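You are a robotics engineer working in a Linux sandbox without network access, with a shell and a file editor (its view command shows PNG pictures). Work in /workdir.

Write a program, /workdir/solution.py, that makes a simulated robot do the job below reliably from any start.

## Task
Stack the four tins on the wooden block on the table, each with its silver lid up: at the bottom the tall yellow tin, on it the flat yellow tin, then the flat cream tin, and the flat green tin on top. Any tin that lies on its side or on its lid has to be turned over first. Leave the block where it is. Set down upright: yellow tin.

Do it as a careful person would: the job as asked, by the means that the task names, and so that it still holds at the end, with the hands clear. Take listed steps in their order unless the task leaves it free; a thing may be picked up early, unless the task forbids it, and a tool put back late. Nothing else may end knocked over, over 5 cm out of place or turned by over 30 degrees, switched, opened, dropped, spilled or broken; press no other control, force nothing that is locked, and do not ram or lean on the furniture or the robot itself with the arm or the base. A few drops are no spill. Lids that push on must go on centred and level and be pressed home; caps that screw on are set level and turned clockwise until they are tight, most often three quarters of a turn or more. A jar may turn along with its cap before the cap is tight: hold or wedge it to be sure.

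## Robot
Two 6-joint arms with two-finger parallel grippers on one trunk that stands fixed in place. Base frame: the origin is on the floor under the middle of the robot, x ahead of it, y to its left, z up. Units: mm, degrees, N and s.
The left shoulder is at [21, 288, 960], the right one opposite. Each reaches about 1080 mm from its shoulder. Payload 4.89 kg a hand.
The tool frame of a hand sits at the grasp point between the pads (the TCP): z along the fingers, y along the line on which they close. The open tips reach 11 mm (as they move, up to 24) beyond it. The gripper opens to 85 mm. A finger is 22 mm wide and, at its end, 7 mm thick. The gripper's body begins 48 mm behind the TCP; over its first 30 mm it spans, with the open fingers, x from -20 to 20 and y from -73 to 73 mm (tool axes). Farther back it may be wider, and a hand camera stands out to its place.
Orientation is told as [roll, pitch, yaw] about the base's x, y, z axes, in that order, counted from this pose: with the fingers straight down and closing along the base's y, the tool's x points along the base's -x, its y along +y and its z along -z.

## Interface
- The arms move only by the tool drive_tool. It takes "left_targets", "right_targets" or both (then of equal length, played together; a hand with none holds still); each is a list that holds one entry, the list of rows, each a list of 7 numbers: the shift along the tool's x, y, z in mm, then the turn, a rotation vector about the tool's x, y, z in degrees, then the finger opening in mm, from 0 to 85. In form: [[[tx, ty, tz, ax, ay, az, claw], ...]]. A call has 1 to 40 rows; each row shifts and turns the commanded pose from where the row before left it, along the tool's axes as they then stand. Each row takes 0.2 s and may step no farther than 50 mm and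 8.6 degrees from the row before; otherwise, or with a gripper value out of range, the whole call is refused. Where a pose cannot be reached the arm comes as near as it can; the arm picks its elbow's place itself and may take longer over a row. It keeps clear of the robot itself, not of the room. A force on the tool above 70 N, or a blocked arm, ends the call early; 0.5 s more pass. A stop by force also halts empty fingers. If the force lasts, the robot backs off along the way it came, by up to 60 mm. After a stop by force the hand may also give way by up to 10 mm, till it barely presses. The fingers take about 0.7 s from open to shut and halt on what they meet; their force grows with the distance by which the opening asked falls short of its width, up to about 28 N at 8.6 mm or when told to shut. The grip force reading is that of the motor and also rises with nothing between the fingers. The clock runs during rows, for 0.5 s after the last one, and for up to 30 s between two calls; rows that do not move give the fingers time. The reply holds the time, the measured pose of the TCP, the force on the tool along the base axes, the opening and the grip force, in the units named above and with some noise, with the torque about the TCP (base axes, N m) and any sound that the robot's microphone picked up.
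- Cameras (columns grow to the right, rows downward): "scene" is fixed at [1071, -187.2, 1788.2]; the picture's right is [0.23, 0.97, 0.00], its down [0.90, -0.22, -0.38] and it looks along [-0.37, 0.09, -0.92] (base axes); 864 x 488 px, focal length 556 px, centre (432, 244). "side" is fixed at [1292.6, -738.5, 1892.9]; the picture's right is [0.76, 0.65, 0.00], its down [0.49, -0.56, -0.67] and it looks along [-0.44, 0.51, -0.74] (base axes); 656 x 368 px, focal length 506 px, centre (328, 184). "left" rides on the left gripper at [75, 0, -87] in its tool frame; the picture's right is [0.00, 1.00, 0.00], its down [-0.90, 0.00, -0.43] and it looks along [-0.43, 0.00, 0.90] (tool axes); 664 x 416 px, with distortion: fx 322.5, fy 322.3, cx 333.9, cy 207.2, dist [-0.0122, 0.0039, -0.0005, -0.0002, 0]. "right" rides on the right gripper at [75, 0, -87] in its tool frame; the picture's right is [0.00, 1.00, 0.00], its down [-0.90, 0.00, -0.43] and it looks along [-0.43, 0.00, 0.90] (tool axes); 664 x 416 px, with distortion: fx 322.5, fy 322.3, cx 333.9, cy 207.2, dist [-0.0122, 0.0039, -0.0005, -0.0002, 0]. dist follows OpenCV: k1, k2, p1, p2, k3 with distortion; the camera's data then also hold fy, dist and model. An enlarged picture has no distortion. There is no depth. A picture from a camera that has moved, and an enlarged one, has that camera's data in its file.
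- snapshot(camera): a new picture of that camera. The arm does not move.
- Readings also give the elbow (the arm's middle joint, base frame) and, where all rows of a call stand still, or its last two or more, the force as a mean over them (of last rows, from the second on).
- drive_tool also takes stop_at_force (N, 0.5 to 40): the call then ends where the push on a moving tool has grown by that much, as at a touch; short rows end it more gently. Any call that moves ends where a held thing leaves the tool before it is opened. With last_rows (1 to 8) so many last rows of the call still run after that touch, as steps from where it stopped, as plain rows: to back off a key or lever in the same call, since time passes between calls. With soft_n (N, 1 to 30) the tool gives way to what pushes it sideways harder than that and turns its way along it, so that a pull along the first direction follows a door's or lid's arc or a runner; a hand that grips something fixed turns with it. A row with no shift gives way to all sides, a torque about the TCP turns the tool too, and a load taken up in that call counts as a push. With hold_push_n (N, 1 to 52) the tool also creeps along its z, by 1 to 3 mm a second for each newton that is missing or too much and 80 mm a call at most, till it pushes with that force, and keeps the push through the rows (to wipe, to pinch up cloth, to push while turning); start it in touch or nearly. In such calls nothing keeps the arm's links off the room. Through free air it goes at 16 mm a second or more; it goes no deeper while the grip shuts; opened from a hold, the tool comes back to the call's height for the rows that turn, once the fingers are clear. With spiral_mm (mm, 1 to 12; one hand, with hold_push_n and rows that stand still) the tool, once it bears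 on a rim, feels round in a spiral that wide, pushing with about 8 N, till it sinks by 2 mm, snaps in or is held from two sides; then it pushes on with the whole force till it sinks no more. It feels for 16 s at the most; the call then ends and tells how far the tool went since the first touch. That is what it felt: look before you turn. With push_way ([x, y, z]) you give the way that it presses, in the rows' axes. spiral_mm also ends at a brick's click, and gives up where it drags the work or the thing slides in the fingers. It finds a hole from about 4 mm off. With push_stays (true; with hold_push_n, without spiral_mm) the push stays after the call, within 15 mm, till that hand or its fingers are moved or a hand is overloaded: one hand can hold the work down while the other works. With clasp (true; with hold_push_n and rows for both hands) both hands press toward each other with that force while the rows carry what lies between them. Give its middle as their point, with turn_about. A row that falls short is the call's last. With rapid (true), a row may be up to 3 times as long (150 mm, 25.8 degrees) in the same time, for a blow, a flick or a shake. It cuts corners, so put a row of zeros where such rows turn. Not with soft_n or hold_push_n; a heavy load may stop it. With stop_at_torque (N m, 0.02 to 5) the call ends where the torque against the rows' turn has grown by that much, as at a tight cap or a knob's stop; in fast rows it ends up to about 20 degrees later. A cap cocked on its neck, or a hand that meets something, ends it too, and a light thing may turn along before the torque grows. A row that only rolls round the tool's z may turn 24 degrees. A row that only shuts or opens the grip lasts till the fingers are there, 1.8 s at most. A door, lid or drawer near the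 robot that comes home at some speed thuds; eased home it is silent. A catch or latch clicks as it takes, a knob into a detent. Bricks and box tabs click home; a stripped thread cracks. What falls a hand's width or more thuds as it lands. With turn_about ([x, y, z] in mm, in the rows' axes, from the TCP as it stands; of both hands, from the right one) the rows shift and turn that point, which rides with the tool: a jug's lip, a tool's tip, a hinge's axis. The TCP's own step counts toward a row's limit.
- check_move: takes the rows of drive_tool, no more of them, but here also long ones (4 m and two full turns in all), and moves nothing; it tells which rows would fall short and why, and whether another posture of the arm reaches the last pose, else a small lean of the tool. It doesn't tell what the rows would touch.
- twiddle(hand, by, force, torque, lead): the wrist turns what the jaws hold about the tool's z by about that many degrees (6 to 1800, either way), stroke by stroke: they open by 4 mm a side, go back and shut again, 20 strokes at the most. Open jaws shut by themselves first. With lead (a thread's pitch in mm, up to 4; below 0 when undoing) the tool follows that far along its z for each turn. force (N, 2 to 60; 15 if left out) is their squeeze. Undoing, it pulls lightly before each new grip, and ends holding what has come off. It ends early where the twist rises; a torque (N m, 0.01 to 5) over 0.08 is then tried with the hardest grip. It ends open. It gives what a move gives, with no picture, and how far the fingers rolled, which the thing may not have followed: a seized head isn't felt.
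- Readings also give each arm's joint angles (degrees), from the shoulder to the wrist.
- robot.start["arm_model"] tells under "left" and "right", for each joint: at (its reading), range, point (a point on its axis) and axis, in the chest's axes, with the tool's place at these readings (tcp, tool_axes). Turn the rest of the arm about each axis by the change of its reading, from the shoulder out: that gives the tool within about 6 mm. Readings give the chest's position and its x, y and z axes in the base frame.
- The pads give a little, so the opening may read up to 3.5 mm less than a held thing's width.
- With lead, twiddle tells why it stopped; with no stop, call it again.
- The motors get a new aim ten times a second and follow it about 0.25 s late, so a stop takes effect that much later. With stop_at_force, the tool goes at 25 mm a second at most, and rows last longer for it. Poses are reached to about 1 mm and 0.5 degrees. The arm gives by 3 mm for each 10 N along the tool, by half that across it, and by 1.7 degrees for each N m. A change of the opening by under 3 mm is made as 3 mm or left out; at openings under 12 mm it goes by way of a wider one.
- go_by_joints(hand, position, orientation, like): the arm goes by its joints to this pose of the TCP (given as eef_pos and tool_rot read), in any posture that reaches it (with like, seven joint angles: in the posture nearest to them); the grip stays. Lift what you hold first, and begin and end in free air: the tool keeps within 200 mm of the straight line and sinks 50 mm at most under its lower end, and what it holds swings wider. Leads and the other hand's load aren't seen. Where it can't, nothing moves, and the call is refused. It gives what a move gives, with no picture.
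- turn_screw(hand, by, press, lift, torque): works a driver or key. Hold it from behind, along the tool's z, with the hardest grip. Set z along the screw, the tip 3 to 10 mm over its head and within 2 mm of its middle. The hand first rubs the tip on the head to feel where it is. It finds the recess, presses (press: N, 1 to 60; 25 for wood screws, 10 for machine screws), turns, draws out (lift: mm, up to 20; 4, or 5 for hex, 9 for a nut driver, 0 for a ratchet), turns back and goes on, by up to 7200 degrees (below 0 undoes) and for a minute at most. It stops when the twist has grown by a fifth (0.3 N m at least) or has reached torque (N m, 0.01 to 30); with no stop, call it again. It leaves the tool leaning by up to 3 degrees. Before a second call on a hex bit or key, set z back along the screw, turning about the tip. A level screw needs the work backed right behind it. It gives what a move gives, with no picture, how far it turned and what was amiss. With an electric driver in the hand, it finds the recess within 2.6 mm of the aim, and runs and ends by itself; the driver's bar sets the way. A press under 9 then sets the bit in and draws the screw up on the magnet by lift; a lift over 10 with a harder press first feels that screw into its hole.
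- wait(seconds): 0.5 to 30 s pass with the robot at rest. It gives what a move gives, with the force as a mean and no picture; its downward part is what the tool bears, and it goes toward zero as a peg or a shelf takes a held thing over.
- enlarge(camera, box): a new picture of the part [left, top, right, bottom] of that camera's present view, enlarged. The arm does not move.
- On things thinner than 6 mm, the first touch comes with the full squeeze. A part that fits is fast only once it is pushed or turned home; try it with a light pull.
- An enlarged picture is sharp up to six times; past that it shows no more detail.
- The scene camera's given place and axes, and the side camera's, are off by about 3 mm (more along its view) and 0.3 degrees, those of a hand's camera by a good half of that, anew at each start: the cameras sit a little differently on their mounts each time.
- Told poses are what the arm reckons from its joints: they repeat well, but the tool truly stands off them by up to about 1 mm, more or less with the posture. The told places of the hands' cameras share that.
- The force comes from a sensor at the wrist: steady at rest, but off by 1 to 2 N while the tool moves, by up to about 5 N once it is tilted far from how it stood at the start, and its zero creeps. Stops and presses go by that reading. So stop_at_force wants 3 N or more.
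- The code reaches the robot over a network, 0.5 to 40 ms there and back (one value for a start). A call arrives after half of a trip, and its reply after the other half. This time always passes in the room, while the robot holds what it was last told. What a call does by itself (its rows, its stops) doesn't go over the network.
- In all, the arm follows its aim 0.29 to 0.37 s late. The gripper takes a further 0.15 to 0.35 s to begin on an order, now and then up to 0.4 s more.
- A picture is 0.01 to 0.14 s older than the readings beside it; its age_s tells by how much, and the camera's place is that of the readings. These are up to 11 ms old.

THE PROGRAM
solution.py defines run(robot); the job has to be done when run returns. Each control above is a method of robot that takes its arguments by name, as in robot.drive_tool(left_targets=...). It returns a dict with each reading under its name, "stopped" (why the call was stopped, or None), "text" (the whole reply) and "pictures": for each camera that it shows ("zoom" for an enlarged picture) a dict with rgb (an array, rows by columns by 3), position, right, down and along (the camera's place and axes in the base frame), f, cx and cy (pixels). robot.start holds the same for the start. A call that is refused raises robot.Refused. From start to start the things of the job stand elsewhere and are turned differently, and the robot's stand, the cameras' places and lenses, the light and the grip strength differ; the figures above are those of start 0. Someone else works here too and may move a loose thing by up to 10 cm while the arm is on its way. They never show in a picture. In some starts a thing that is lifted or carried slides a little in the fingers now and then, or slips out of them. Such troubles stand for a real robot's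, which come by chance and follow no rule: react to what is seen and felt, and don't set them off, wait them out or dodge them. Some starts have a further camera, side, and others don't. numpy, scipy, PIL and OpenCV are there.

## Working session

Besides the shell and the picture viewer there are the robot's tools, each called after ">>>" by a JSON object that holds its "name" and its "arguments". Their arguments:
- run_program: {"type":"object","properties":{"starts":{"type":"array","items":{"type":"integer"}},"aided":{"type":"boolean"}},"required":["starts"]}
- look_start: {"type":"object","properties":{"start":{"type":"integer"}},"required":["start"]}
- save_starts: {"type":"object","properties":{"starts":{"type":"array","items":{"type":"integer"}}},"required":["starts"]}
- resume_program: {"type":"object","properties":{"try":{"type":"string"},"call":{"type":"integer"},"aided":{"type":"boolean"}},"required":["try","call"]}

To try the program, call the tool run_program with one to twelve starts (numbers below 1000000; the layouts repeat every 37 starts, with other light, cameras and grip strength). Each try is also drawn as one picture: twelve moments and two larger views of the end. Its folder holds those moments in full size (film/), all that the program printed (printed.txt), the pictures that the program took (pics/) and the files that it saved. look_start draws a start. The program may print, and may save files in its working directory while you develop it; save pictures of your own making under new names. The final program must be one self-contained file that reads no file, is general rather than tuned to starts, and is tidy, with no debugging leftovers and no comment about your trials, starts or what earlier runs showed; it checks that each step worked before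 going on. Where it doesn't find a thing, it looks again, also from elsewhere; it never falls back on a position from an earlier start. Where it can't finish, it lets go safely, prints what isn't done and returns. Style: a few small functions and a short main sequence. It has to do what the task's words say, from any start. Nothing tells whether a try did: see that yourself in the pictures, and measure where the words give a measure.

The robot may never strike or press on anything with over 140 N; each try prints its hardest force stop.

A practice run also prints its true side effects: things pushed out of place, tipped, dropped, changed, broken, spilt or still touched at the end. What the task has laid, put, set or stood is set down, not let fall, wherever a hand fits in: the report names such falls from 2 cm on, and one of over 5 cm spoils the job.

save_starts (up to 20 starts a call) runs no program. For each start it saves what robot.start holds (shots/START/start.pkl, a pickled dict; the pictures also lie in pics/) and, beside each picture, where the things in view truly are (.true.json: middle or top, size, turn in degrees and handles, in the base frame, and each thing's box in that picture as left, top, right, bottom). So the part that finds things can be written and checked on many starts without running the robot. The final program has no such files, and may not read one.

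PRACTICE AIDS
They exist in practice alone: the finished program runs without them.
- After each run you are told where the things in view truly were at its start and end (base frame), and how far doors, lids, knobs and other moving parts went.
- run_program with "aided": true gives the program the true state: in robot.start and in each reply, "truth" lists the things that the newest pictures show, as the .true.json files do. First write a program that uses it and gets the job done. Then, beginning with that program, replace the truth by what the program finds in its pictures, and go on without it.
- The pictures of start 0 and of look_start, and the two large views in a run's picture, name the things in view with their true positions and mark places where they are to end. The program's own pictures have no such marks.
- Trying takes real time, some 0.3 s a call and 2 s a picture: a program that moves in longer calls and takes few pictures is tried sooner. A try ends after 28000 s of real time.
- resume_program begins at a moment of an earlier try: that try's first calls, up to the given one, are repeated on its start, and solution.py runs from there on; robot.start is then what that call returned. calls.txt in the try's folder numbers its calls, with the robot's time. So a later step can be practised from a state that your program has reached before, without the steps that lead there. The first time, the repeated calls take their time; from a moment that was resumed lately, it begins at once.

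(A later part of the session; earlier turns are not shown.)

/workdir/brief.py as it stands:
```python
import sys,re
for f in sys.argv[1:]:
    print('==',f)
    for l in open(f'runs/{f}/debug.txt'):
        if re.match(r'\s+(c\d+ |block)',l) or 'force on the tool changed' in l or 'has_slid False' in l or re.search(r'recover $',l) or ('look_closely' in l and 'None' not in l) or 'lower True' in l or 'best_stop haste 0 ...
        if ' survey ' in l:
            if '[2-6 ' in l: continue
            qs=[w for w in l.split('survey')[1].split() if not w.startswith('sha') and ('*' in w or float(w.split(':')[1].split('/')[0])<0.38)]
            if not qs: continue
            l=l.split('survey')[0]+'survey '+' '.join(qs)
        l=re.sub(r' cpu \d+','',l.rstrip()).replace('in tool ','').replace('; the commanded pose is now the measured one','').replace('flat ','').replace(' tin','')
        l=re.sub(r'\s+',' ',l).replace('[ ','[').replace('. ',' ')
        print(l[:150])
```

>>> {"name": "run_program", "arguments": {"starts": [10,12,13,14], "aided": true}}

```text
start 10: the program ran to its end; ended at 620 s after 330 calls; force stops 0; side effects: none; picture: runs/012_start10/film.png
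truly, at the start (base frame, mm): flints tin middle [936.0, 130.0, 810.0], turned -180.0 degrees; spoon rest block middle [830.0, -138.0, 780.0], turned -174.0 degrees; thyme tin middle [794.0, -338.0, 785.0], turned -17.0 degrees; sage tin middle [942.0, 65.0, 793.0], turned 180.0 degrees; mint tin middle [941.0, 195.0, 793.0], turned -179.0 degrees
truly, at the end (base frame, mm): flints tin middle [830.0, -137.0, 850.0], turned 179.0 degrees; spoon rest block middle [830.0, -138.0, 780.0], turned -174.0 degrees; thyme tin middle [832.0, -137.0, 925.0], turned -57.0 degrees; sage tin middle [834.0, -137.0, 975.0], turned -117.0 degrees; mint tin middle [833.0, -136.0, 1025.0], turned 71.0 degrees
truly, parts that move: table leaf turns from 0 (shut) to 88 (open) degrees: -0 at the start, -0 to -0 on the way, -0 at the end
Setback in set-up the right hand fell short
Setback in set-up the right hand fell short
Setback in set-up there is no way to take the flat yellow tin where it has to go
Setback in set-up there is no way to take the flat yellow tin where it has to go
Setback in set-up there is no way to take the flat yellow tin where it has to go
Setback in set-up there is no way to take the flat cream tin where it has to go
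Setback in set-up there is no way to take the flat cream tin where it has to go
Setback in set-up there is no way to take the flat cream tin where it has to go
Making a fresh start
Setback: the flat yellow tin is no longer where it was.
The four tins are stacked on the block.
real 1566 cpu 99 robot 619.3 calls 330

start 12: the program ran to its end; ended at 610 s after 315 calls; force stops 0; side effects: none; picture: runs/012_start12/film.png
truly, at the start (base frame, mm): flints tin middle [935.0, 237.0, 810.0], turned 103.0 degrees; spoon rest block middle [819.0, 100.0, 780.0], turned -62.0 degrees; thyme tin middle [892.0, -211.0, 785.0], turned -9.0 degrees; sage tin middle [875.0, 209.0, 793.0], turned 103.0 degrees; mint tin middle [1002.0, 237.0, 793.0], turned 104.0 degrees
truly, at the end (base frame, mm): flints tin middle [816.0, 98.0, 850.0], turned 87.0 degrees; spoon rest block middle [817.0, 99.0, 780.0], turned -60.0 degrees; thyme tin middle [818.0, 99.0, 925.0], turned 6.0 degrees; sage tin middle [818.0, 98.0, 975.0], turned -145.0 degrees; mint tin middle [819.0, 97.0, 1025.0], turned -132.0 degrees
truly, parts that move: table leaf turns from 0 (shut) to 88 (open) degrees: -0 at the start, -0 to -0 on the way, -0 at the end
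Setback in set-up the flat cream tin has slipped out of the fingers
Setback in set-up there is no way to take the flat cream tin where it has to go
Setback in set-up there is no way to take the flat cream tin where it has to go
Setback in set-up the flat cream tin has slipped out of the fingers
Setback in set-up the flat green tin has slipped out of the fingers
Making a fresh start
Setback: the flat cream tin has slipped out of the fingers.
The four tins are stacked on the block.
real 1433 cpu 90 robot 609.2 calls 315

start 13: the program ran to its end; ended at 432 s after 228 calls; force stops 0; side effects: none; picture: runs/012_start13/film.png
truly, at the start (base frame, mm): flints tin middle [901.0, 216.0, 810.0], turned 87.0 degrees; spoon rest block middle [711.0, -66.0, 780.0], turned 82.0 degrees; thyme tin middle [796.0, -323.0, 785.0], turned 60.0 degrees; sage tin middle [835.0, 200.0, 793.0], turned 86.0 degrees; mint tin middle [965.0, 203.0, 793.0], turned 87.0 degrees
truly, at the end (base frame, mm): flints tin middle [708.0, -62.0, 850.0], turned 56.0 degrees; spoon rest block middle [711.0, -66.0, 780.0], turned 82.0 degrees; thyme tin middle [711.0, -65.0, 925.0], turned 61.0 degrees; sage tin middle [712.0, -65.0, 975.0], turned -98.0 degrees; mint tin middle [711.0, -63.0, 1025.0], turned -5.0 degrees
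truly, parts that move: table leaf turns from 0 (shut) to 88 (open) degrees: -0 at the start, -0 to -0 on the way, -0 at the end
Making a fresh start
The four tins are stacked on the block.
real 1089 cpu 57 robot 431.3 calls 228

start 14: the program ran to its end; ended at 477 s after 243 calls; force stops 0; side effects: none; picture: runs/012_start14/film.png
truly, at the start (base frame, mm): flints tin middle [987.0, 226.0, 810.0], turned -135.0 degrees; spoon rest block middle [894.0, -110.0, 780.0], turned 8.0 degrees; thyme tin middle [752.0, -225.0, 785.0], turned -121.0 degrees; sage tin middle [1014.0, 159.0, 793.0], turned -134.0 degrees; mint tin middle [938.0, 268.0, 793.0], turned -135.0 degrees
truly, at the end (base frame, mm): flints tin middle [897.0, -110.0, 850.0], turned -120.0 degrees; spoon rest block middle [894.0, -110.0, 780.0], turned 8.0 degrees; thyme tin middle [899.0, -109.0, 925.0], turned -91.0 degrees; sage tin middle [899.0, -109.0, 975.0], turned -75.0 degrees; mint tin middle [900.0, -108.0, 1025.0], turned -52.0 degrees
truly, parts that move: table leaf turns from 0 (shut) to 88 (open) degrees: -0 at the start, -0 to -0 on the way, -0 at the end
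Making a fresh start
The four tins are stacked on the block.
real 1182 cpu 77 robot 477.0 calls 243
```

```bash
cd /workdir && python3 brief.py 012_start{10,12,13,14} | uniq; for s in 10 12 13 14; do echo $s; sed -n '/fresh start/,$p' runs/012_start$s/debug.txt | grep -E "pick_up|best_stop" | sed -E 's/.*pick_up (.*) in tool.*(e=[-0-9.]+).*/\1 \2/; s/.*from (.*) q .*/     \1/' | tr -s ' ' | paste -sd' ' | sed 's/flat /\n/g; s/tall /\ntall /g' | cut -c1-130; done
```

```text
== 012_start10
 call 36 t=76.5 None {'right hand out of reach, approached as far as the arm can': "row 23 (row 23: the arm would meet the robot's body; short by 16.0
Setback in set-up the right hand fell short
 call 43 t=91.9 None {'right hand out of reach, approached as far as the arm can': "row 23 (row 23: the arm would meet the robot's body; short by 15.0
Setback in set-up the right hand fell short
Setback in set-up there is no way to take the yellow where it has to go
Setback in set-up there is no way to take the cream where it has to go
Making a fresh start
[102-105 t=172.5] survey blo*:0.72/3882 yel*:0.67/2988 yel*:0.50/1833 cre*:0.56/1880 gre*:0.66/1932
[112-113 t=198.3] has_slid True q 0.49/0.11 of 471 [14.1 -1.8 28.9] e=-29.0 gap 71.5 firm True tyel err[0.2 1.2 -1.4] tilt 74/74
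[177-178 t=325.8] look_closely yellow yel:-0.05/458 None
Setback: the yellow is no longer where it was.
[182-185 t=337.9] survey yel:-0.17/1916 yel*:0.53/1871
The fours are stacked on the block.
real 1566 robot 619.3 calls 330
== 012_start12
 call 40 t=77.6 stopped in row 6 (left hand): the held thing left the tool {} [863.4, 211.0, 839.3] [0.8, -1.0, -0.4] 54.3
Setback in set-up the cream has slipped out of the fingers
[44-48 t=90.6] survey cre*:0.56/1830
Setback in set-up there is no way to take the cream where it has to go
 call 69 t=123.5 stopped in row 9 (left hand): the held thing left the tool {} [835.9, 214.7, 950.6] [0.4, -2.2, 0.0] 54.0
Setback in set-up the cream has slipped out of the fingers
[73-77 t=138.4] survey cre*:0.63/1949
[88-89 t=164.6] has_slid True q 0.47/0.19 of 395 [3 1.8 11.7] e=-13.8 gap 65.4 firm True fcre err[1.6 1.8 0.6] tilt 2/1
 call 111 t=205.9 stopped in row 7 (left hand): the held thing left the tool {} [921.2, 268.1, 850.8] [0.2, -0.1, -0.3] 54.7
Setback in set-up the green has slipped out of the fingers
[115-119 t=220.5] survey gre*:0.58/2045
[176-177 t=329.2] has_slid True q 0.55/0.18 of 379 [9.8 -2 21.1] e=-28.9 gap 65.7 firm True fyel err[-3.5 -2.1 0.4] tilt 1/0
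Making a fresh start
[192-195 t=360.1] survey blo*:0.38/3568 yel*:0.65/2648 yel*:0.25/1756 cre*:0.41/1756 gre:0.35/1889 gre*:0.35/1889
[197-200 t=375.6] survey yel*:0.44/1803
 call 213 t=408.0 stopped in row 6 (left hand): the held thing left the tool {} [735.9, -72.2, 857.9] [0.4, -0.2, 0.4] 53.6
Setback: the cream has slipped out of the fingers.
[217-220 t=421.4] survey cre*:0.60/1889 gre*:0.44/1209
The fours are stacked on the block.
real 1433 robot 609.2 calls 315
== 012_start13
[94-95 t=176.6] has_slid True q 0.46/0.38 of 317 [-4 -2.5 8.5] e=56.0 gap 65.7 firm True fgre err[5.3 -1 -3.7] tilt 86/88
Making a fresh start
[202-205 t=374.6] survey blo:0.34/3723 blo*:0.34/3723 yel*:0.51/2692 yel*:0.50/1802 cre*:0.40/1769 gre*:0.55/1431
The fours are stacked on the block.
real 1089 robot 431.3 calls 228
== 012_start14
Making a fresh start
[54-57 t=106.9] survey blo*:0.43/3580 yel*:0.47/2524 yel*:0.41/1607 cre*:0.53/1796 gre*:0.57/1832
The fours are stacked on the block.
real 1182 robot 477.0 calls 243
10

tall yellow tin right e=-29.0  [790.2 172.2 826.6] [-0.9 0.2 0.3] -> [790. 170. 810.] [0. 0. 1.] 
tall yellow tin right e=-15.0  [794.5 166.6 851.8] [ 0. -0. 1.] -> [ 828.9 -138.2 850. ] [0. 0. 1.] 
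yellow tin right e=60.0  [ 804.9 -323.1 835.1] [-0.9 -0.3 0. ] -> [ 800. -320. 785.] [0. 0. 1.] 
yellow tin right e=-15.0  [ 797.6 -255.2 826.9] [0. 0. 1.] -> [ 832. -136.6 925. ] [0. 0. 1.] 
cream tin left e=-129.4  [939.7 65.1 832.1] [ 0. -1. -0.] -> [820. 50. 793.] [-0.7 -0.7 0. ] 
cream tin right e=-45.0  [823.2 51.9 831.3] [-0.7 -0.7 -0. ] -> [760. 80. 785.] [0. 0. 1.] 
cream tin right e=-0.0  [759.1 78. 826. ] [-0. -0. 1.] -> [ 830.1 -136.4 975. ] [0. 0. 1.] 
green tin left e=-45.0  [943.2 194.5 831.7] [-0. 1. 0.] -> [760. 80. 785.] [0. 0. 1.] 
green tin right e=-15.0  [762. 79.8 827. ] [ 0. -0. 1.] -> [ 832.4 -136.2 1025. ] [0. 0. 1.]
12

cream tin left e=-0.0  [815.3 99.3 967.7] [-0. -0. 1.] -> [ 740. -110. 785.] [0. 0. 1.] 
yellow tin left e=-0.0  [780.8 263.7 876.6] [-0. -0. 1.] -> [814.2 95.9 925. ] [0. 0. 1.] 
cream tin right e=-45.0  [740.9 -54. 835.4] [-0.3 -1. -0. ] -> [740. -50. 785.] [0. 0. 1.] 
cream tin left e=-15.0  [743.2 -43.9 827.8] [-0. 0. 1.] -> [815.1 97.2 975. ] [0. 0. 1.] 
green tin left e=-15.0  [778.9 262.3 828.1] [-0. -0. 1.] -> [ 814.7 96.6 1025. ] [0. 0. 1.]
13

green tin right e=-15.0  [792.9 -77. 965.8] [-0. 0. 1.] -> [ 711. -62.8 1025. ] [0. 0. 1.]
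14

yellow tin right e=-15.0  [ 915.5 -112.4 968.3] [-0. 0. 1.] -> [ 950. -250. 785.] [0. 0. 1.] 
tall yellow tin right e=-15.0  [ 914.4 -112.3 892.7] [0. 0. 1.] -> [ 896. -115.1 850. ] [0. 0. 1.] 
yellow tin right e=-30.0  [ 949.6 -250.1 828.5] [0. 0. 1.] -> [ 898.4 -114.5 925. ] [0. 0. 1.] 
cream tin left e=120.0  [1012.8 160.2 829.6] [ 0.7 -0.7 -0. ] -> [760. 200. 793.] [-0. -1. 0.] 
cream tin left e=-45.0  [762.8 202.2 829.1] [ 0. -1. 0.] -> [760. 200. 785.] [0. 0. 1.] 
cream tin right e=-15.0  [755. 199.2 827.6] [ 0. -0. 1.] -> [ 899.6 -116.5 975. ] [0. 0. 1.] 
green tin left e=60.0  [940.8 267.8 833.3] [-0.7 0.7 -0. ] -> [690. -40. 785.] [0. 0. 1.] 
green tin right e=-15.0  [690.9 -38.7 827.7] [ 0. -0. 1.] -> [ 899.8 -115.5 1025. ] [0. 0. 1.]
```

```bash
cd /workdir && grep -B6 -m2 "fell short" runs/012_start10/debug.txt | cut -c1-420
```

```text
      c27 t=57.5 rows 23 claw 60 gap 71.5 grip 20.2 [759.0, 175.4, 794.2] [1.0, 1.3, 3.1]
[27-28 t=57.5 cpu 0] has_slid False q 0.66/0.66 of 468 in tool [21.9 -0.7 23.1] e=-45.0 gap 71.5 firm True tyel err[ 0.4  0.4 -1.6] tilt 90/89
[24-28 t=57.5 cpu 0] lower True off [ 0.4  0.4 -2.6]
[31-35 t=69.8 cpu 1] survey blo:0.75/5121 yel:0.66/4007 yel:0.59/2563 cre:0.56/2492 gre:0.67/2626 sha:0.39/2559
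      block err[-0.3  1.9  0. ] tilt 0/0 | tyel err[-1.1  0.2 -0. ] tilt 90/89 | fyel err[0.9 1.6 0. ] tilt 0/0 | fcre err[-1.8  1.3  0. ] tilt 90/88 | fgre err[-0.5  0.  -0. ] tilt 90/88 | shaker err[3.2 5.9 0. ] tilt 0/0
    call 36 t=76.5 None {'right hand out of reach, approached as far as the arm can': "row 23 (row 23: the arm would meet the robot's body; short by 16.0 mm and 1.0 degrees)"} [691.7, -300.7, 928.5] [0.6, 2.5, -0.8] 85.3
Setback in set-up the right hand fell short
[36-37 t=79.0 cpu 0] recover 
[38-42 t=85.2 cpu 1] survey blo:0.75/5123 yel:0.67/4008 yel:0.59/2563 cre:0.56/2492 gre:0.67/2626 sha:0.39/2559
      block err[-0.4  1.9  0. ] tilt 0/0 | tyel err[-1.   0.1 -0. ] tilt 90/89 | fyel err[1.  1.6 0. ] tilt 0/0 | fcre err[-1.9  1.4  0. ] tilt 90/88 | fgre err[-0.6  0.  -0. ] tilt 90/88 | shaker err[3.1 5.8 0. ] tilt 0/0
    call 43 t=91.9 None {'right hand out of reach, approached as far as the arm can': "row 23 (row 23: the arm would meet the robot's body; short by 15.0 mm and 1.0 degrees)"} [692.2, -299.2, 927.8] [0.9, 2.8, -0.8] 85.3
Setback in set-up the right hand fell short
```

```bash
cd /workdir && ls && wc -l src/*.py && cat build.py && cat src/a_geom.py src/b_arm.py
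```

```text
b1.pk
b2.pk
bh.py
bh2.py
bh3.py
bh4.py
brief.py
bs.py
build.py
core.py
data.py
dev.py
kin.py
lg.py
mc.py
mc2.py
mc3.py
mont.py
o1-s.txt
o1.txt
o2.txt
pics
runs
scen.py
shots
show.py
solution.py
src
src_v1
src_v2
src_v3
st.py
start0
summ.py
summ.txt
t1.py
t2.py
t3.py
t4.py
t5.py
t6.py
t7.py
t8.py
t9.py
tp.py
tv.py
v
  139 src/a_geom.py
   96 src/b_arm.py
  283 src/c_vision.py
  166 src/d_plan.py
  150 src/e_rig.py
  142 src/f_main.py
   80 src/z_debug.py
 1056 total
import sys,dev
s=dev.source().rstrip()+'\n'
if 'final' not in sys.argv: s+=open('src/z_debug.py').read()
open('solution.py','w').write(s);compile(s,'solution.py','exec');print(len(s.splitlines()),'lines')
"""Stack four tins on the wooden block, each with its lid up.

Every round looks at the table, picks the next tin and sets it on the stack or, where
no grip suits both ends of that move, on a free spot from which it is taken anew.
Units: mm, degrees, N, in the base frame.
"""
from collections import namedtuple
from contextlib import suppress
from functools import cache

import cv2
import numpy as np
from scipy import ndimage
from scipy.optimize import differential_evolution
from scipy.spatial.transform import Rotation

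# ---------------------------------------------------------------- things and poses

Shape = namedtuple("Shape", "length width corner height lid colour")
Pose = namedtuple("Pose", "at axes")  # a thing's middle; its z axis points to the lid

SHAPES = {
    "block": Shape(140, 80, 5, 40, 0, "tan"),
    "tall yellow tin": Shape(72, 72, 36, 100, 17, "yellow"),
    "flat yellow tin": Shape(66, 66, 33, 50, 17, "yellow"),
    "flat cream tin": Shape(66, 66, 33, 50, 17, "cream"),
    "flat green tin": Shape(66, 66, 33, 50, 17, "green"),
    "shaker": Shape(44, 44, 22, 160, 48, "cream"),
}
TINS = ["tall yellow tin", "flat yellow tin", "flat cream tin", "flat green tin"]  # bottom to top
TABLE = 760.0
UP = np.array([0.0, 0.0, 1.0])


class Trouble(Exception):
    """A step did not work as planned."""


def norm(v):
    return np.linalg.norm(v, axis=-1)


def unit(v):
    return v / np.maximum(norm(v), 1e-9)[..., None]


def grid(*ranges):
    return np.stack(np.meshgrid(*ranges, indexing="ij"), -1).reshape(-1, len(ranges)).astype(float)


def turn(axis, degrees):
    """Rotation matrices about the x, y or z axis, for an array of angles."""
    i, j = {"x": (1, 2), "y": (2, 0), "z": (0, 1)}[axis]
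    angle = np.radians(degrees)
    matrix = np.zeros(np.shape(angle) + (3, 3)) + np.eye(3)
    matrix[..., i, i] = matrix[..., j, j] = np.cos(angle)
    matrix[..., j, i], matrix[..., i, j] = np.sin(angle), -np.sin(angle)
    return matrix


def spun(degrees):
    """Rotation matrices from rotation vectors."""
    return Rotation.from_rotvec(degrees, degrees=True).as_matrix()


def angle_between(a, b):
    return np.degrees(np.arccos(np.clip(((a * b).sum((-1, -2)) - 1) / 2, -1, 1)))


def placed(pose, points):
    """Points given in a pose's frame (or in each of many), in the base frame."""
    return pose.at[..., None, :] + points @ np.swapaxes(pose.axes, -1, -2)


def compose(outer, inner):
    return Pose(placed(outer, inner.at[..., None, :])[..., 0, :], outer.axes @ inner.axes)


def invert(pose):
    return Pose(-pose.at @ pose.axes, pose.axes.T)


def one_of(poses, index):
    return Pose(poses.at[index], poses.axes[index])


def raised(pose, by):
    return Pose(pose.at + by * UP, pose.axes)


def backed(tool, by):
    return Pose(tool.at - by * tool.axes[..., 2], tool.axes)


def distance(name, pose, points):
    """Signed distance of points from a thing's surface."""
    shape = SHAPES[name]
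    x, y, z = np.moveaxis(np.abs((points - pose.at) @ pose.axes), -1, 0)
    side = np.hypot(np.maximum(x - shape.length / 2 + shape.corner, 0),
                    np.maximum(y - shape.width / 2 + shape.corner, 0)) - shape.corner
    end = z - shape.height / 2
    return np.hypot(np.maximum(side, 0), np.maximum(end, 0)) + np.minimum(np.maximum(side, end), 0)


def half_height(name, axes):
    shape, upness = SHAPES[name], min(abs(axes[2, 2]), 1)
    return shape.height / 2 * upness + shape.width / 2 * np.sqrt(1 - upness ** 2)


def top(name, pose):
    return pose.at[2] + half_height(name, pose.axes)


def bottom(name, pose):
    return pose.at[2] - half_height(name, pose.axes)


def resting(name, place, level, axes):
    """The pose of a thing that rests on a surface at that level."""
    return Pose(np.array([place[0], place[1], level + half_height(name, axes)]), axes)


def stances(name, step):
    """The ways a thing may rest, lying ones at every so many degrees."""
    if name == "block":
        return list(turn("z", np.arange(0, 180, step / 2)))
    if name not in TINS:
        return [np.eye(3)]
    return [np.eye(3), turn("x", 180), *(turn("z", np.arange(0, 360, step)) @ turn("y", 90))]


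def differ(a, b, shift, degrees):
    return norm(a.at - b.at) > shift or a.axes[:, 2] @ b.axes[:, 2] < np.cos(np.radians(degrees))


def without(world, *names):
    return {name: pose for name, pose in world.items() if name not in names}


# ---------------------------------------------------------------- the arms

SIDES = {"left": 1, "right": -1}
DOWN = np.diag([-1.0, 1.0, -1.0])
UPPER_ARM, FOREARM, OFFSET, WRIST, TOOL, OPEN = 425, 392, 134, 100, 242, 85
CAMERA = np.array([75.0, 0.0, -87.0])  # in the tool's frame
HOVER = 42  # a carried tin keeps this far from everything, which leaves it room to slide
LOWEST = np.array([-100, -70, 13, -40, 30, -170])  # the joints' ranges that plans keep to
HIGHEST = np.array([100, 100, 150, 250, 150, 170])


def links(hand, joints):
    """The tool's pose, and points along the forearm and the wrist."""
    side, (pan, shoulder, elbow, pitch, swing, roll) = SIDES[hand], np.moveaxis(joints, -1, 0)
    base = turn("z", -side * pan)
    upper, fore, wrist = (base @ turn("y", a) for a in (shoulder, shoulder + elbow, shoulder + elbow - pitch))
    axes = wrist @ turn("x", side * (swing - 90)) @ turn("z", side * roll) @ DOWN
    points = [[60, 420 * side, 960] + UPPER_ARM * upper[..., 2] + FOREARM * share * fore[..., 2]
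              for share in np.linspace(0, 1, 7)]
    points += [points[-1] - side * OFFSET * share * base[..., 1] for share in (0.5, 1)]
    points += [points[-1] + WRIST * share * wrist[..., 0] for share in (-0.25, 0.5, 1)]
    return Pose(points[-1] + TOOL * axes[..., 2], axes), np.stack(points, -2)


def joints_for(hand, tool):
    """The joint angles that give a tool pose, or that stretch the arm toward it."""
    side = SIDES[hand]
    x, y, z = np.moveaxis(tool.at - TOOL * tool.axes[..., 2] - [60, 420 * side, 960], -1, 0)
    reach = np.sqrt(np.maximum(x * x + y * y - OFFSET ** 2, 0))
    pan = np.degrees(np.arctan2(y, x) + side * np.arctan2(OFFSET, reach))
    rest = turn("z", -pan) @ tool.axes @ DOWN
    tilt, roll = np.arctan2(rest[..., 0, 2], rest[..., 2, 2]), np.arctan2(rest[..., 1, 0], rest[..., 1, 1])
    swing = np.pi / 2 - side * np.arcsin(np.clip(rest[..., 1, 2], -1, 1))
    out, up = reach - WRIST * np.cos(tilt), z + WRIST * np.sin(tilt)
    stretch = (out ** 2 + up ** 2 - UPPER_ARM ** 2 - FOREARM ** 2) / (2 * UPPER_ARM * FOREARM)
    elbow = np.arccos(np.clip(stretch, -1, 0.98))
    shoulder = np.arctan2(out, up) - np.arctan2(FOREARM * np.sin(elbow), UPPER_ARM + FOREARM * np.cos(elbow))
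    return np.stack([-side * pan, *np.degrees([shoulder, elbow, shoulder + elbow - tilt, swing, side * roll])], -1)


def arm_balls(hand, joints, gap=OPEN, load=()):
    """Balls (x, y, z, radius) that cover the arm, the gripper and points that ride with it."""
    finger = [(x, gap / 2 + 6, z, 7) for x in (-6, 6) for z in (-20, -5, 10)]
    finger += [(0, gap / 2 + 10, -36, 18), (0, gap / 2 + 14, -60, 24), (0, 24, -72, 26), (0, 45, -88, 26)]
    body = [(0, 0, -115, 46), (0, 0, -160, 50), (0, 0, -200, 52), (0, 0, -270, 56),
            (82, 0, -102, 28), (-42, 0, -106, 30)]
    riders = np.array(finger + [(x, -y, z, r) for x, y, z, r in finger] + body + [(*p, 2) for p in load])
    tool, points = links(hand, joints)
    centres = np.concatenate([points, placed(tool, riders[:, :3])], -2)
    radii = np.r_[[58] * points.shape[-2], riders[:, 3]]
    return np.concatenate([centres, np.broadcast_to(radii[:, None], centres[..., :1].shape)], -1)


def clearance(balls, world):
    """How far balls stay from the things, the table and the chairs at its ends."""
    room = balls[..., 2] - TABLE - 150 * (np.abs(balls[..., 1]) > 500)
    for name, pose in world.items():
        near = norm(balls[..., :3] - pose.at) < 180
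        room[near] = np.minimum(room[near], distance(name, pose, balls[near][:, :3]))
    return (room - balls[..., 3]).min(-1)


def slack(joints):
    return np.minimum(joints - LOWEST, HIGHEST - joints).min(-1)


def path_to(hand, start, end, world, gap, load=()):
    """Tool poses along a short curve that keeps clear of everything: low with a load, else high."""
    margin, level = (HOVER, TABLE) if len(load) else (60, TABLE + 400)
    ends = np.array([joints_for(hand, start), joints_for(hand, end)])
    rooms = clearance(arm_balls(hand, ends, gap, load), world)

    def curve(bends, count):
        t = np.linspace(0, 1, count)[:, None]
        at = start.at + t * t * (3 - 2 * t) * (end.at - start.at)
        at = at + 3 * t * (1 - t) * ((1 - t) * bends[..., None, :3] + t * bends[..., None, 3:])
        axes = links(hand, ends[0] + t * t * (3 - 2 * t) * (ends[1] - ends[0]))[0].axes
        return at, joints_for(hand, Pose(at, axes))

    def cost(bends):
        at, joints = curve(bends.T, 32)
        wanted = np.minimum(rooms[0] + norm(at - start.at) / 4, rooms[1] + norm(at - end.at) / 4)
        lack = np.minimum(wanted, margin) - clearance(arm_balls(hand, joints, gap, load), world)
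        return (norm(np.diff(at, axis=1)).sum(1) + 2 * np.abs(at[..., 2] - level).mean(1)
                + 30 * np.maximum(lack.max(1), 0) + 50 * np.maximum(-slack(joints).min(1), 0))

    bounds = [(-300, 300), (-300, 300), (-200, 400)] * 2
    bends = differential_evolution(cost, bounds, x0=np.zeros(6), popsize=8, maxiter=14, tol=0, seed=0,
                                   polish=False, vectorized=True, updating="deferred").x
    joints = curve(bends, 300)[1]
    room = clearance(arm_balls(hand, joints, gap, load), world).min()
    if room < min(rooms.min() - 3, 8) or slack(joints).min() < min(slack(ends).min(), 0) - 4:
        raise Trouble("there is no clear way for the arm")
    return links(hand, joints)[0]
```

```bash
cd /workdir && cat src/c_vision.py
```

```text
# ---------------------------------------------------------------- seeing

# Brightness, warmth (red over blue) and tint (green over both) as logarithms:
# their mean, their mean where the picture burns out, and their spread.
COLOURS = {
    "wood": ((0.0, 0.21, 0.0), (0.45, 0.17, -0.02), (0.45, 0.08, 0.04)),
    "silver": ((0.3, 0.0, 0.03), (0.6, 0.0, 0.02), (0.45, 0.04, 0.04)),
    "cream": ((0.45, 0.08, 0.09), (0.7, 0.03, 0.05), (0.35, 0.05, 0.04)),
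    "tan": ((0.2, 0.29, 0.19), (0.55, 0.2, 0.23), (0.35, 0.06, 0.06)),
    "yellow": ((-0.15, 0.58, 0.8), (0.3, 0.45, 0.7), (0.5, 0.17, 0.28)),
    "green": ((0.1, 0.11, 0.68), (0.5, 0.12, 0.55), (0.5, 0.09, 0.2)),
}
# How much each of those colours speaks for or against a kind of surface.
VOTES = {
    "tan": (-0.7, -0.7, -0.3, 1, -0.5, -1),
    "yellow": (-1, -0.3, 0, -0.2, 1, -1),
    "green": (-1, -0.3, 0, -0.7, -1, 1),
    "cream": (-0.7, 0.3, 1, -0.3, -1, -1),
    "metal mirroring the room": (-0.7, 1, 0.1, -1, -1, -1),
    "metal mirroring the table": (0.2, 0.1, -0.5, -0.3, -1, -1),
}
SEARCH_X, SEARCH_Y = np.arange(500, 1400, 10), np.arange(-850, 850, 10)
FOUND = 0.3  # share of the possible evidence from which a thing counts as seen
Fit = namedtuple("Fit", "pose evidence possible")


class View:
    """A picture as maps of edge direction and of colour classes, with its camera."""

    def __init__(self, picture, balls, world, balance=None):
        self.eye, self.balls, self.size = np.array(picture["position"], float), balls, picture["rgb"].shape[1::-1]
        lens = np.array([[picture["f"], 0, picture["cx"]],
                         [0, picture.get("fy", picture["f"]), picture["cy"]], [0, 0, 1]])
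        self.matrix = lens @ [picture["right"], picture["down"], picture["along"]]
        rgb = np.float32(picture["rgb"])
        if picture.get("dist") is not None:
            rgb = cv2.undistort(rgb, lens, np.array(picture["dist"], float))
        logs = np.log(cv2.GaussianBlur(rgb, (0, 0), 1) + 8)
        tones = logs @ np.float32([[1 / 3, 0.5, -1], [1 / 3, 0, 2], [1 / 3, -0.5, -1]])
        burnt = np.clip((np.exp(logs.max(-1, keepdims=True)) - 235) / 25, 0, 1)
        self.balance = self.table_balance(tones, world, balance)
        self.maps = np.dstack([edge_maps(tones), colour_maps(tones - self.balance, burnt)])

    def project(self, points):
        seen = (points - self.eye) @ self.matrix.T
        return seen[..., :2] / np.maximum(seen[..., 2:], 1e-3)

    def sample(self, image, points):
        pixels = np.float32(np.clip(self.project(points), -9, 9999))
        return cv2.remap(image, pixels, None, cv2.INTER_LINEAR)

    def table_balance(self, tones, world, last):
        """The picture's exposure and colour cast, judged by the table's wood where it shows."""
        rays = grid(*(np.arange(4, size, 10) for size in self.size), [1]) @ np.linalg.inv(self.matrix).T
        points = self.eye + rays * (TABLE - self.eye[2]) / np.minimum(rays[:, 2:], -1e-3)
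        points = points[(np.abs(points[:, :2] - [900, 0]) < [220, 420]).all(1)]
        if len(points) < 150 or (seen := self.sees(points, world)).sum() < 100:
            return np.float32([4.7, 0, 0]) if last is None else last
        return np.float32(np.median(self.sample(tones, points[None, seen])[0], axis=0) - COLOURS["wood"][0])

    def sees(self, points, world):
        """Which points are in the picture and hidden neither by a thing nor by the robot."""
        pixels = self.project(points)
        free = ((pixels > 0) & (pixels < self.size)).all(-1)
        rays, reach = unit(points - self.eye), norm(points - self.eye)
        balls = self.balls[:, :3] - self.eye
        along = rays @ balls.T
        hit = (norm(balls) ** 2 - along ** 2 < self.balls[:, 3] ** 2) & (along < reach[:, None])
        free &= ~(hit & (along > 35)).any(-1)
        for name, pose in world.items():
            along = np.minimum(rays @ (pose.at - self.eye), reach)
            if norm(self.eye + along[:, None] * rays - pose.at).min() < 90:
                steps = np.minimum(along + np.arange(-60, 61, 10)[:, None], reach - 4)
                free &= distance(name, pose, self.eye + steps[..., None] * rays).min(0) > 0
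        return free


def edge_maps(tones):
    """Edge strength (0 to 1) times the cosine and the sine of twice the edge's direction."""
    dx, dy = (cv2.Sobel(tones, -1, *order) * np.float32([1, 2, 1]) / 2.5 for order in ((1, 0), (0, 1)))
    doubled = np.dstack([(dy * dy - dx * dx).sum(-1), -2 * (dx * dy).sum(-1)])
    strength = np.sqrt(norm(doubled))[..., None]
    nearby = cv2.dilate(strength, np.ones((5, 5)))[..., None]
    return doubled / (strength * (nearby + 0.15) + 1e-9)


def colour_maps(tones, burnt):
    """How likely each pixel is to be of each colour."""
    odds = []
    for mean, bright, spread in np.float32(list(COLOURS.values())):
        misfit = (((tones - mean - burnt * (bright - mean)) / spread) ** 2).sum(-1)
        odds.append((1 + misfit / 8) ** -5.5 / spread.prod())
    return np.dstack(odds) / (sum(odds)[..., None] + 0.3)


def table_margins(views):
    """For each cell of the search grid, how far it lies inside the table top."""
    cells = grid(SEARCH_X, SEARCH_Y, [TABLE])
    seen = np.array([view.sees(cells, {}) for view in views])
    wood = np.array([view.sample(view.maps[..., 2], cells[None])[0] for view in views])
    mask = ((wood * seen).sum(0) > 0.6 * seen.sum(0)).reshape(len(SEARCH_X), -1)
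    parts, _ = ndimage.label(ndimage.binary_opening(ndimage.binary_fill_holes(mask), iterations=6))
    sizes = np.bincount(parts.ravel(), parts.ravel() > 0)
    large = cv2.findNonZero(np.uint8(sizes[parts] >= sizes.max() / 10))
    hull = cv2.fillConvexPoly(np.zeros(mask.shape, np.uint8), cv2.convexHull(large), 1)
    return 10 * ndimage.distance_transform_edt(hull).ravel()


@cache
def skin(name, step=5.0):
    """A thing's outline at even steps, the normals there, and points on its end face."""
    shape = SHAPES[name]
    around = turn("z", np.arange(1, 362, 2))[..., 0]
    straight = np.array([shape.length / 2 - shape.corner, shape.width / 2 - shape.corner, 0])
    dense = np.sign(around) * straight + (shape.corner - 0.4) * around
    run = np.r_[0, np.cumsum(norm(np.diff(dense, axis=0)))]
    ring = np.stack([np.interp(np.arange(0, run[-1], step), run, c) for c in dense.T], -1)
    normals = unit(np.cross(np.roll(ring, -1, 0) - np.roll(ring, 1, 0), UP))
    face = grid(np.arange(-70, 71, 2 * step), np.arange(-70, 71, 2 * step), [0])
    return ring, normals, face[distance(name, Pose(np.zeros(3), np.eye(3)), face) < -3]


def expected_edges(name, eye, step=5.0):
    """Points and directions of the rims and sides seen from an eye in the thing's frame."""
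    shape, (ring, normals, _) = SHAPES[name], skin(name)
    half, facing = shape.height / 2, ((eye - ring) * normals).sum(-1) > 0
    waist = ring - 0.8 * (name in TINS) * normals
    rims = [(ring + (half - 0.5) * UP, facing | (eye[2] > half)), (waist - half * UP, facing | (eye[2] < -half)),
            (ring + (half - shape.lid) * UP, facing & (shape.lid > 0))]
    points = [rim[seen] for rim, seen in rims]
    ways = [np.cross(UP, normals[seen]) for _, seen in rims]
    levels = np.arange(step / 2 - half, half, step)[:, None]
    for flank in np.flatnonzero(facing & ~(np.roll(facing, 1) & np.roll(facing, -1))):
        points.append(np.where(levels > half - shape.lid, ring[flank], waist[flank]) + levels * UP)
        ways.append(0 * levels + UP)
    return np.vstack(points), step * np.vstack(ways)


def expected_faces(name, eye, step=10.0):
    """Points of the faces seen from an eye in the thing's frame, with normals and areas."""
    half, (ring, normals, face) = SHAPES[name].height / 2, skin(name)
    levels = np.arange(half - 4.2, -half, -8.4)
    points = np.vstack([ring[::2] + z * UP for z in levels] + [face + half * UP, face - half * UP])
    normals = np.vstack([normals[::2]] * len(levels) + [0 * face + UP, 0 * face - UP])
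    areas = step ** 2 * (unit(eye - points) * normals).sum(-1)
    return points[areas > 0], normals[areas > 0], areas[areas > 0]


def marks(view, name, pose, world):
    """What a view should show of a thing: points, each with weights for the view's maps."""
    shape, eye = SHAPES[name], (view.eye - pose.at) @ pose.axes
    edges, ways = expected_edges(name, eye)
    lengths = norm(np.cross(ways, unit(eye - edges)))
    u, v = unit(view.project(placed(pose, edges + ways)) - view.project(placed(pose, edges - ways))).T
    faces, normals, areas = expected_faces(name, eye)
    rays = unit(faces - eye)
    rising = (rays - 2 * (rays * normals).sum(-1, keepdims=True) * normals) @ pose.axes[2] > 0
    metal = np.where(rising[:, None], VOTES["metal mirroring the room"], VOTES["metal mirroring the table"])
    votes = np.where(faces[:, 2:] > shape.height / 2 - shape.lid, metal, VOTES[shape.colour])
    weights = np.zeros((len(edges) + len(faces), 2 + len(COLOURS)), np.float32)
    weights[:len(edges), :2] = lengths[:, None] * np.c_[u * u - v * v, 2 * u * v]
    weights[len(edges):, 2:] = areas[:, None] * votes * min(norm(eye) / 450, 1) / 15
    points = placed(pose, np.vstack([edges, faces]))
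    seen = view.sees(points, without(world, name))
    return points[seen], weights[seen]


def evidence(view, points, weights):
    """How well each of many placings of the marks agrees with the picture."""
    if len(weights) == 0:
        return np.zeros(len(points))
    return view.sample(view.maps, points).reshape(len(points), -1) @ weights.ravel()


def refine(view, name, pose, world, play, frame=np.eye(3), rounds=(1, 0.3)):
    """The best pose in one view, within a play of shifts and turns along the frame's axes."""
    free = np.flatnonzero(play)
    for share in rounds:
        points, weights = marks(view, name, pose, world)

        def moved(values):
            change = np.zeros((len(values), 6))
            change[:, free] = values * np.array(play)[free] * share
            return Pose(pose.at + change[:, :3] @ frame.T, spun(change[:, 3:] @ frame.T))

        def misfit(values):
            return -evidence(view, placed(moved(values.T), points - pose.at), weights)

        best = differential_evolution(misfit, [(-1, 1)] * len(free), x0=np.zeros(len(free)), popsize=20,
                                      maxiter=5 * len(free), tol=0, seed=0, polish=False,
                                      vectorized=True, updating="deferred")
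        at, spin = moved(best.x[None])
        pose = Pose(at[0], spin[0] @ pose.axes)
    return Fit(pose, -best.fun, norm(weights[:, :2]).sum() + weights[:, 2:].max(1, initial=0).sum())


def quality(fit):
    return fit.evidence / (fit.possible + 60)


def has_heading(name, pose):
    return name == "block" or abs(pose.axes[2, 2]) < 0.7


def confirm(views, name, pose, world, play=14):
    """Fit a resting thing near a pose in each view, and average those that show it well."""
    fits = [refine(view, name, pose, world, (play, play, 0, 0, 0, play * has_heading(name, pose)))
            for view in views]
    trust = np.array([max(fit.evidence, 1e-3) * quality(fit) * unit(view.eye - pose.at)[2]
                      / norm(view.eye - pose.at) for view, fit in zip(views, fits)]) ** 2 + 1e-18
    at = np.average([fit.pose.at for fit in fits], axis=0, weights=trust)
    axes = Rotation.from_matrix([fit.pose.axes for fit in fits]).mean(trust).as_matrix()
    return Fit(Pose(at, axes), sum(fit.evidence for fit in fits), sum(fit.possible for fit in fits))


def weigh(views, name, pose, world):
    """Confirm a thing, less the evidence that it takes from neighbours by hiding them."""
    fit, rest = confirm(views, name, pose, world), without(world, name)
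    lost = sum(confirm(views, other, there, rest).evidence
               - confirm(views, other, there, {**rest, name: fit.pose}).evidence
               for other, there in rest.items() if norm(there.at[:2] - pose.at[:2]) < 60)
    return fit._replace(evidence=fit.evidence - max(lost, 0))


def follow_slide(view, name, pose, world, frame):
    """The pose of a tin between pads that close along the frame's y; it may have slid or swung."""
    for swing in (18, 78):
        guesses = [Pose(pose.at - drop * UP, spun(angle * frame[:, 1]) @ pose.axes)
                   for drop, angle in grid([0, 18], np.arange(-swing, swing + 1, 12))]
        fits = [refine(view, name, guess, world, (22, 0, 22, 0, 8, 0), frame, (1, 0.5)) for guess in guesses]
        best = refine(view, name, max(fits, key=lambda fit: fit.evidence).pose, world, (3, 1, 3, 0, 3, 0), frame)
        if quality(best) > FOUND:
            break
    same = refine(view, name, pose, world, (1, 1, 1, 0, 1, 0), frame, (1,))
    return best.pose if quality(best) > max(quality(same), 0) + 0.07 else pose


def likely_sites(views, name, world, margins, count=6):
    """Places and levels to try: where the thing's colours stand out, and on top of others."""
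    shape, heat = SHAPES[name], 0
    cells = grid(SEARCH_X, SEARCH_Y, [TABLE + shape.height / 2])
    mix = np.float32([0, 0] + [(c == shape.colour) + 0.3 * (c == "silver" and shape.lid > 0) for c in COLOURS])
    for view in views:
        maps = view.sample(view.maps, cells.reshape(len(SEARCH_X), -1, 3))
        shown = maps @ mix * view.sees(cells, world).reshape(len(SEARCH_X), -1)
        contrast = np.maximum(ndimage.gaussian_filter(shown, 2) - ndimage.gaussian_filter(shown, 6), 0)
        heat = heat + np.sqrt(contrast) * ndimage.gaussian_filter(maps[..., 2], 8)
    peaks = np.flatnonzero((heat == ndimage.maximum_filter(heat, 5)).ravel() & (margins > 20))
    sites = [(cells[i], TABLE) for i in peaks[np.argsort(-heat.flat[peaks])[:count]]]
    if name in TINS:
        sites += [(pose.at, top(other, pose)) for other, pose in without(world, "shaker").items()
                  if abs(pose.axes[2, 2]) > 0.9]
    return sites


def overlaps(name, pose, world):
    core = placed(pose, np.vstack([skin(name)[0] * 0.6, np.zeros(3)]))
    return any(distance(other, there, core).min() < 0 for other, there in without(world, name).items())


def search(views, name, world, margins):
    """The best fit of a thing anywhere on the table or on the things already known."""
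    span = np.arange(-36, 37, 4)
    shifts, guesses = grid(span, span, [0]), []
    for place, level in likely_sites(views, name, world, margins):
        for axes in stances(name, 20):
            pose, total = resting(name, place, level, axes), 0
            for view in views:
                points, weights = marks(view, name, pose, world)
                scores = evidence(view, points[::2] + shifts[:, None], weights[::2]).reshape(len(span), -1)
                total = total + scores + ndimage.maximum_filter(scores, 5)
            pose = Pose(pose.at + shifts[total.argmax()], axes)
            if not overlaps(name, pose, world):
                guesses.append((total.max(), pose))
    tried = []
    for _, pose in sorted(guesses, key=lambda guess: -guess[0]):
        near = [other for other in tried if norm(pose.at - other.at) < 30]
        if len(tried) < 6 and len(near) < 2 and all(np.trace(pose.axes.T @ other.axes) < 2.4 for other in near):
            tried.append(pose)
    fits = [weigh(views, name, pose, world) for pose in tried]
    return max(fits, key=lambda fit: fit.evidence * abs(quality(fit)), default=Fit(None, 0, 0))
```

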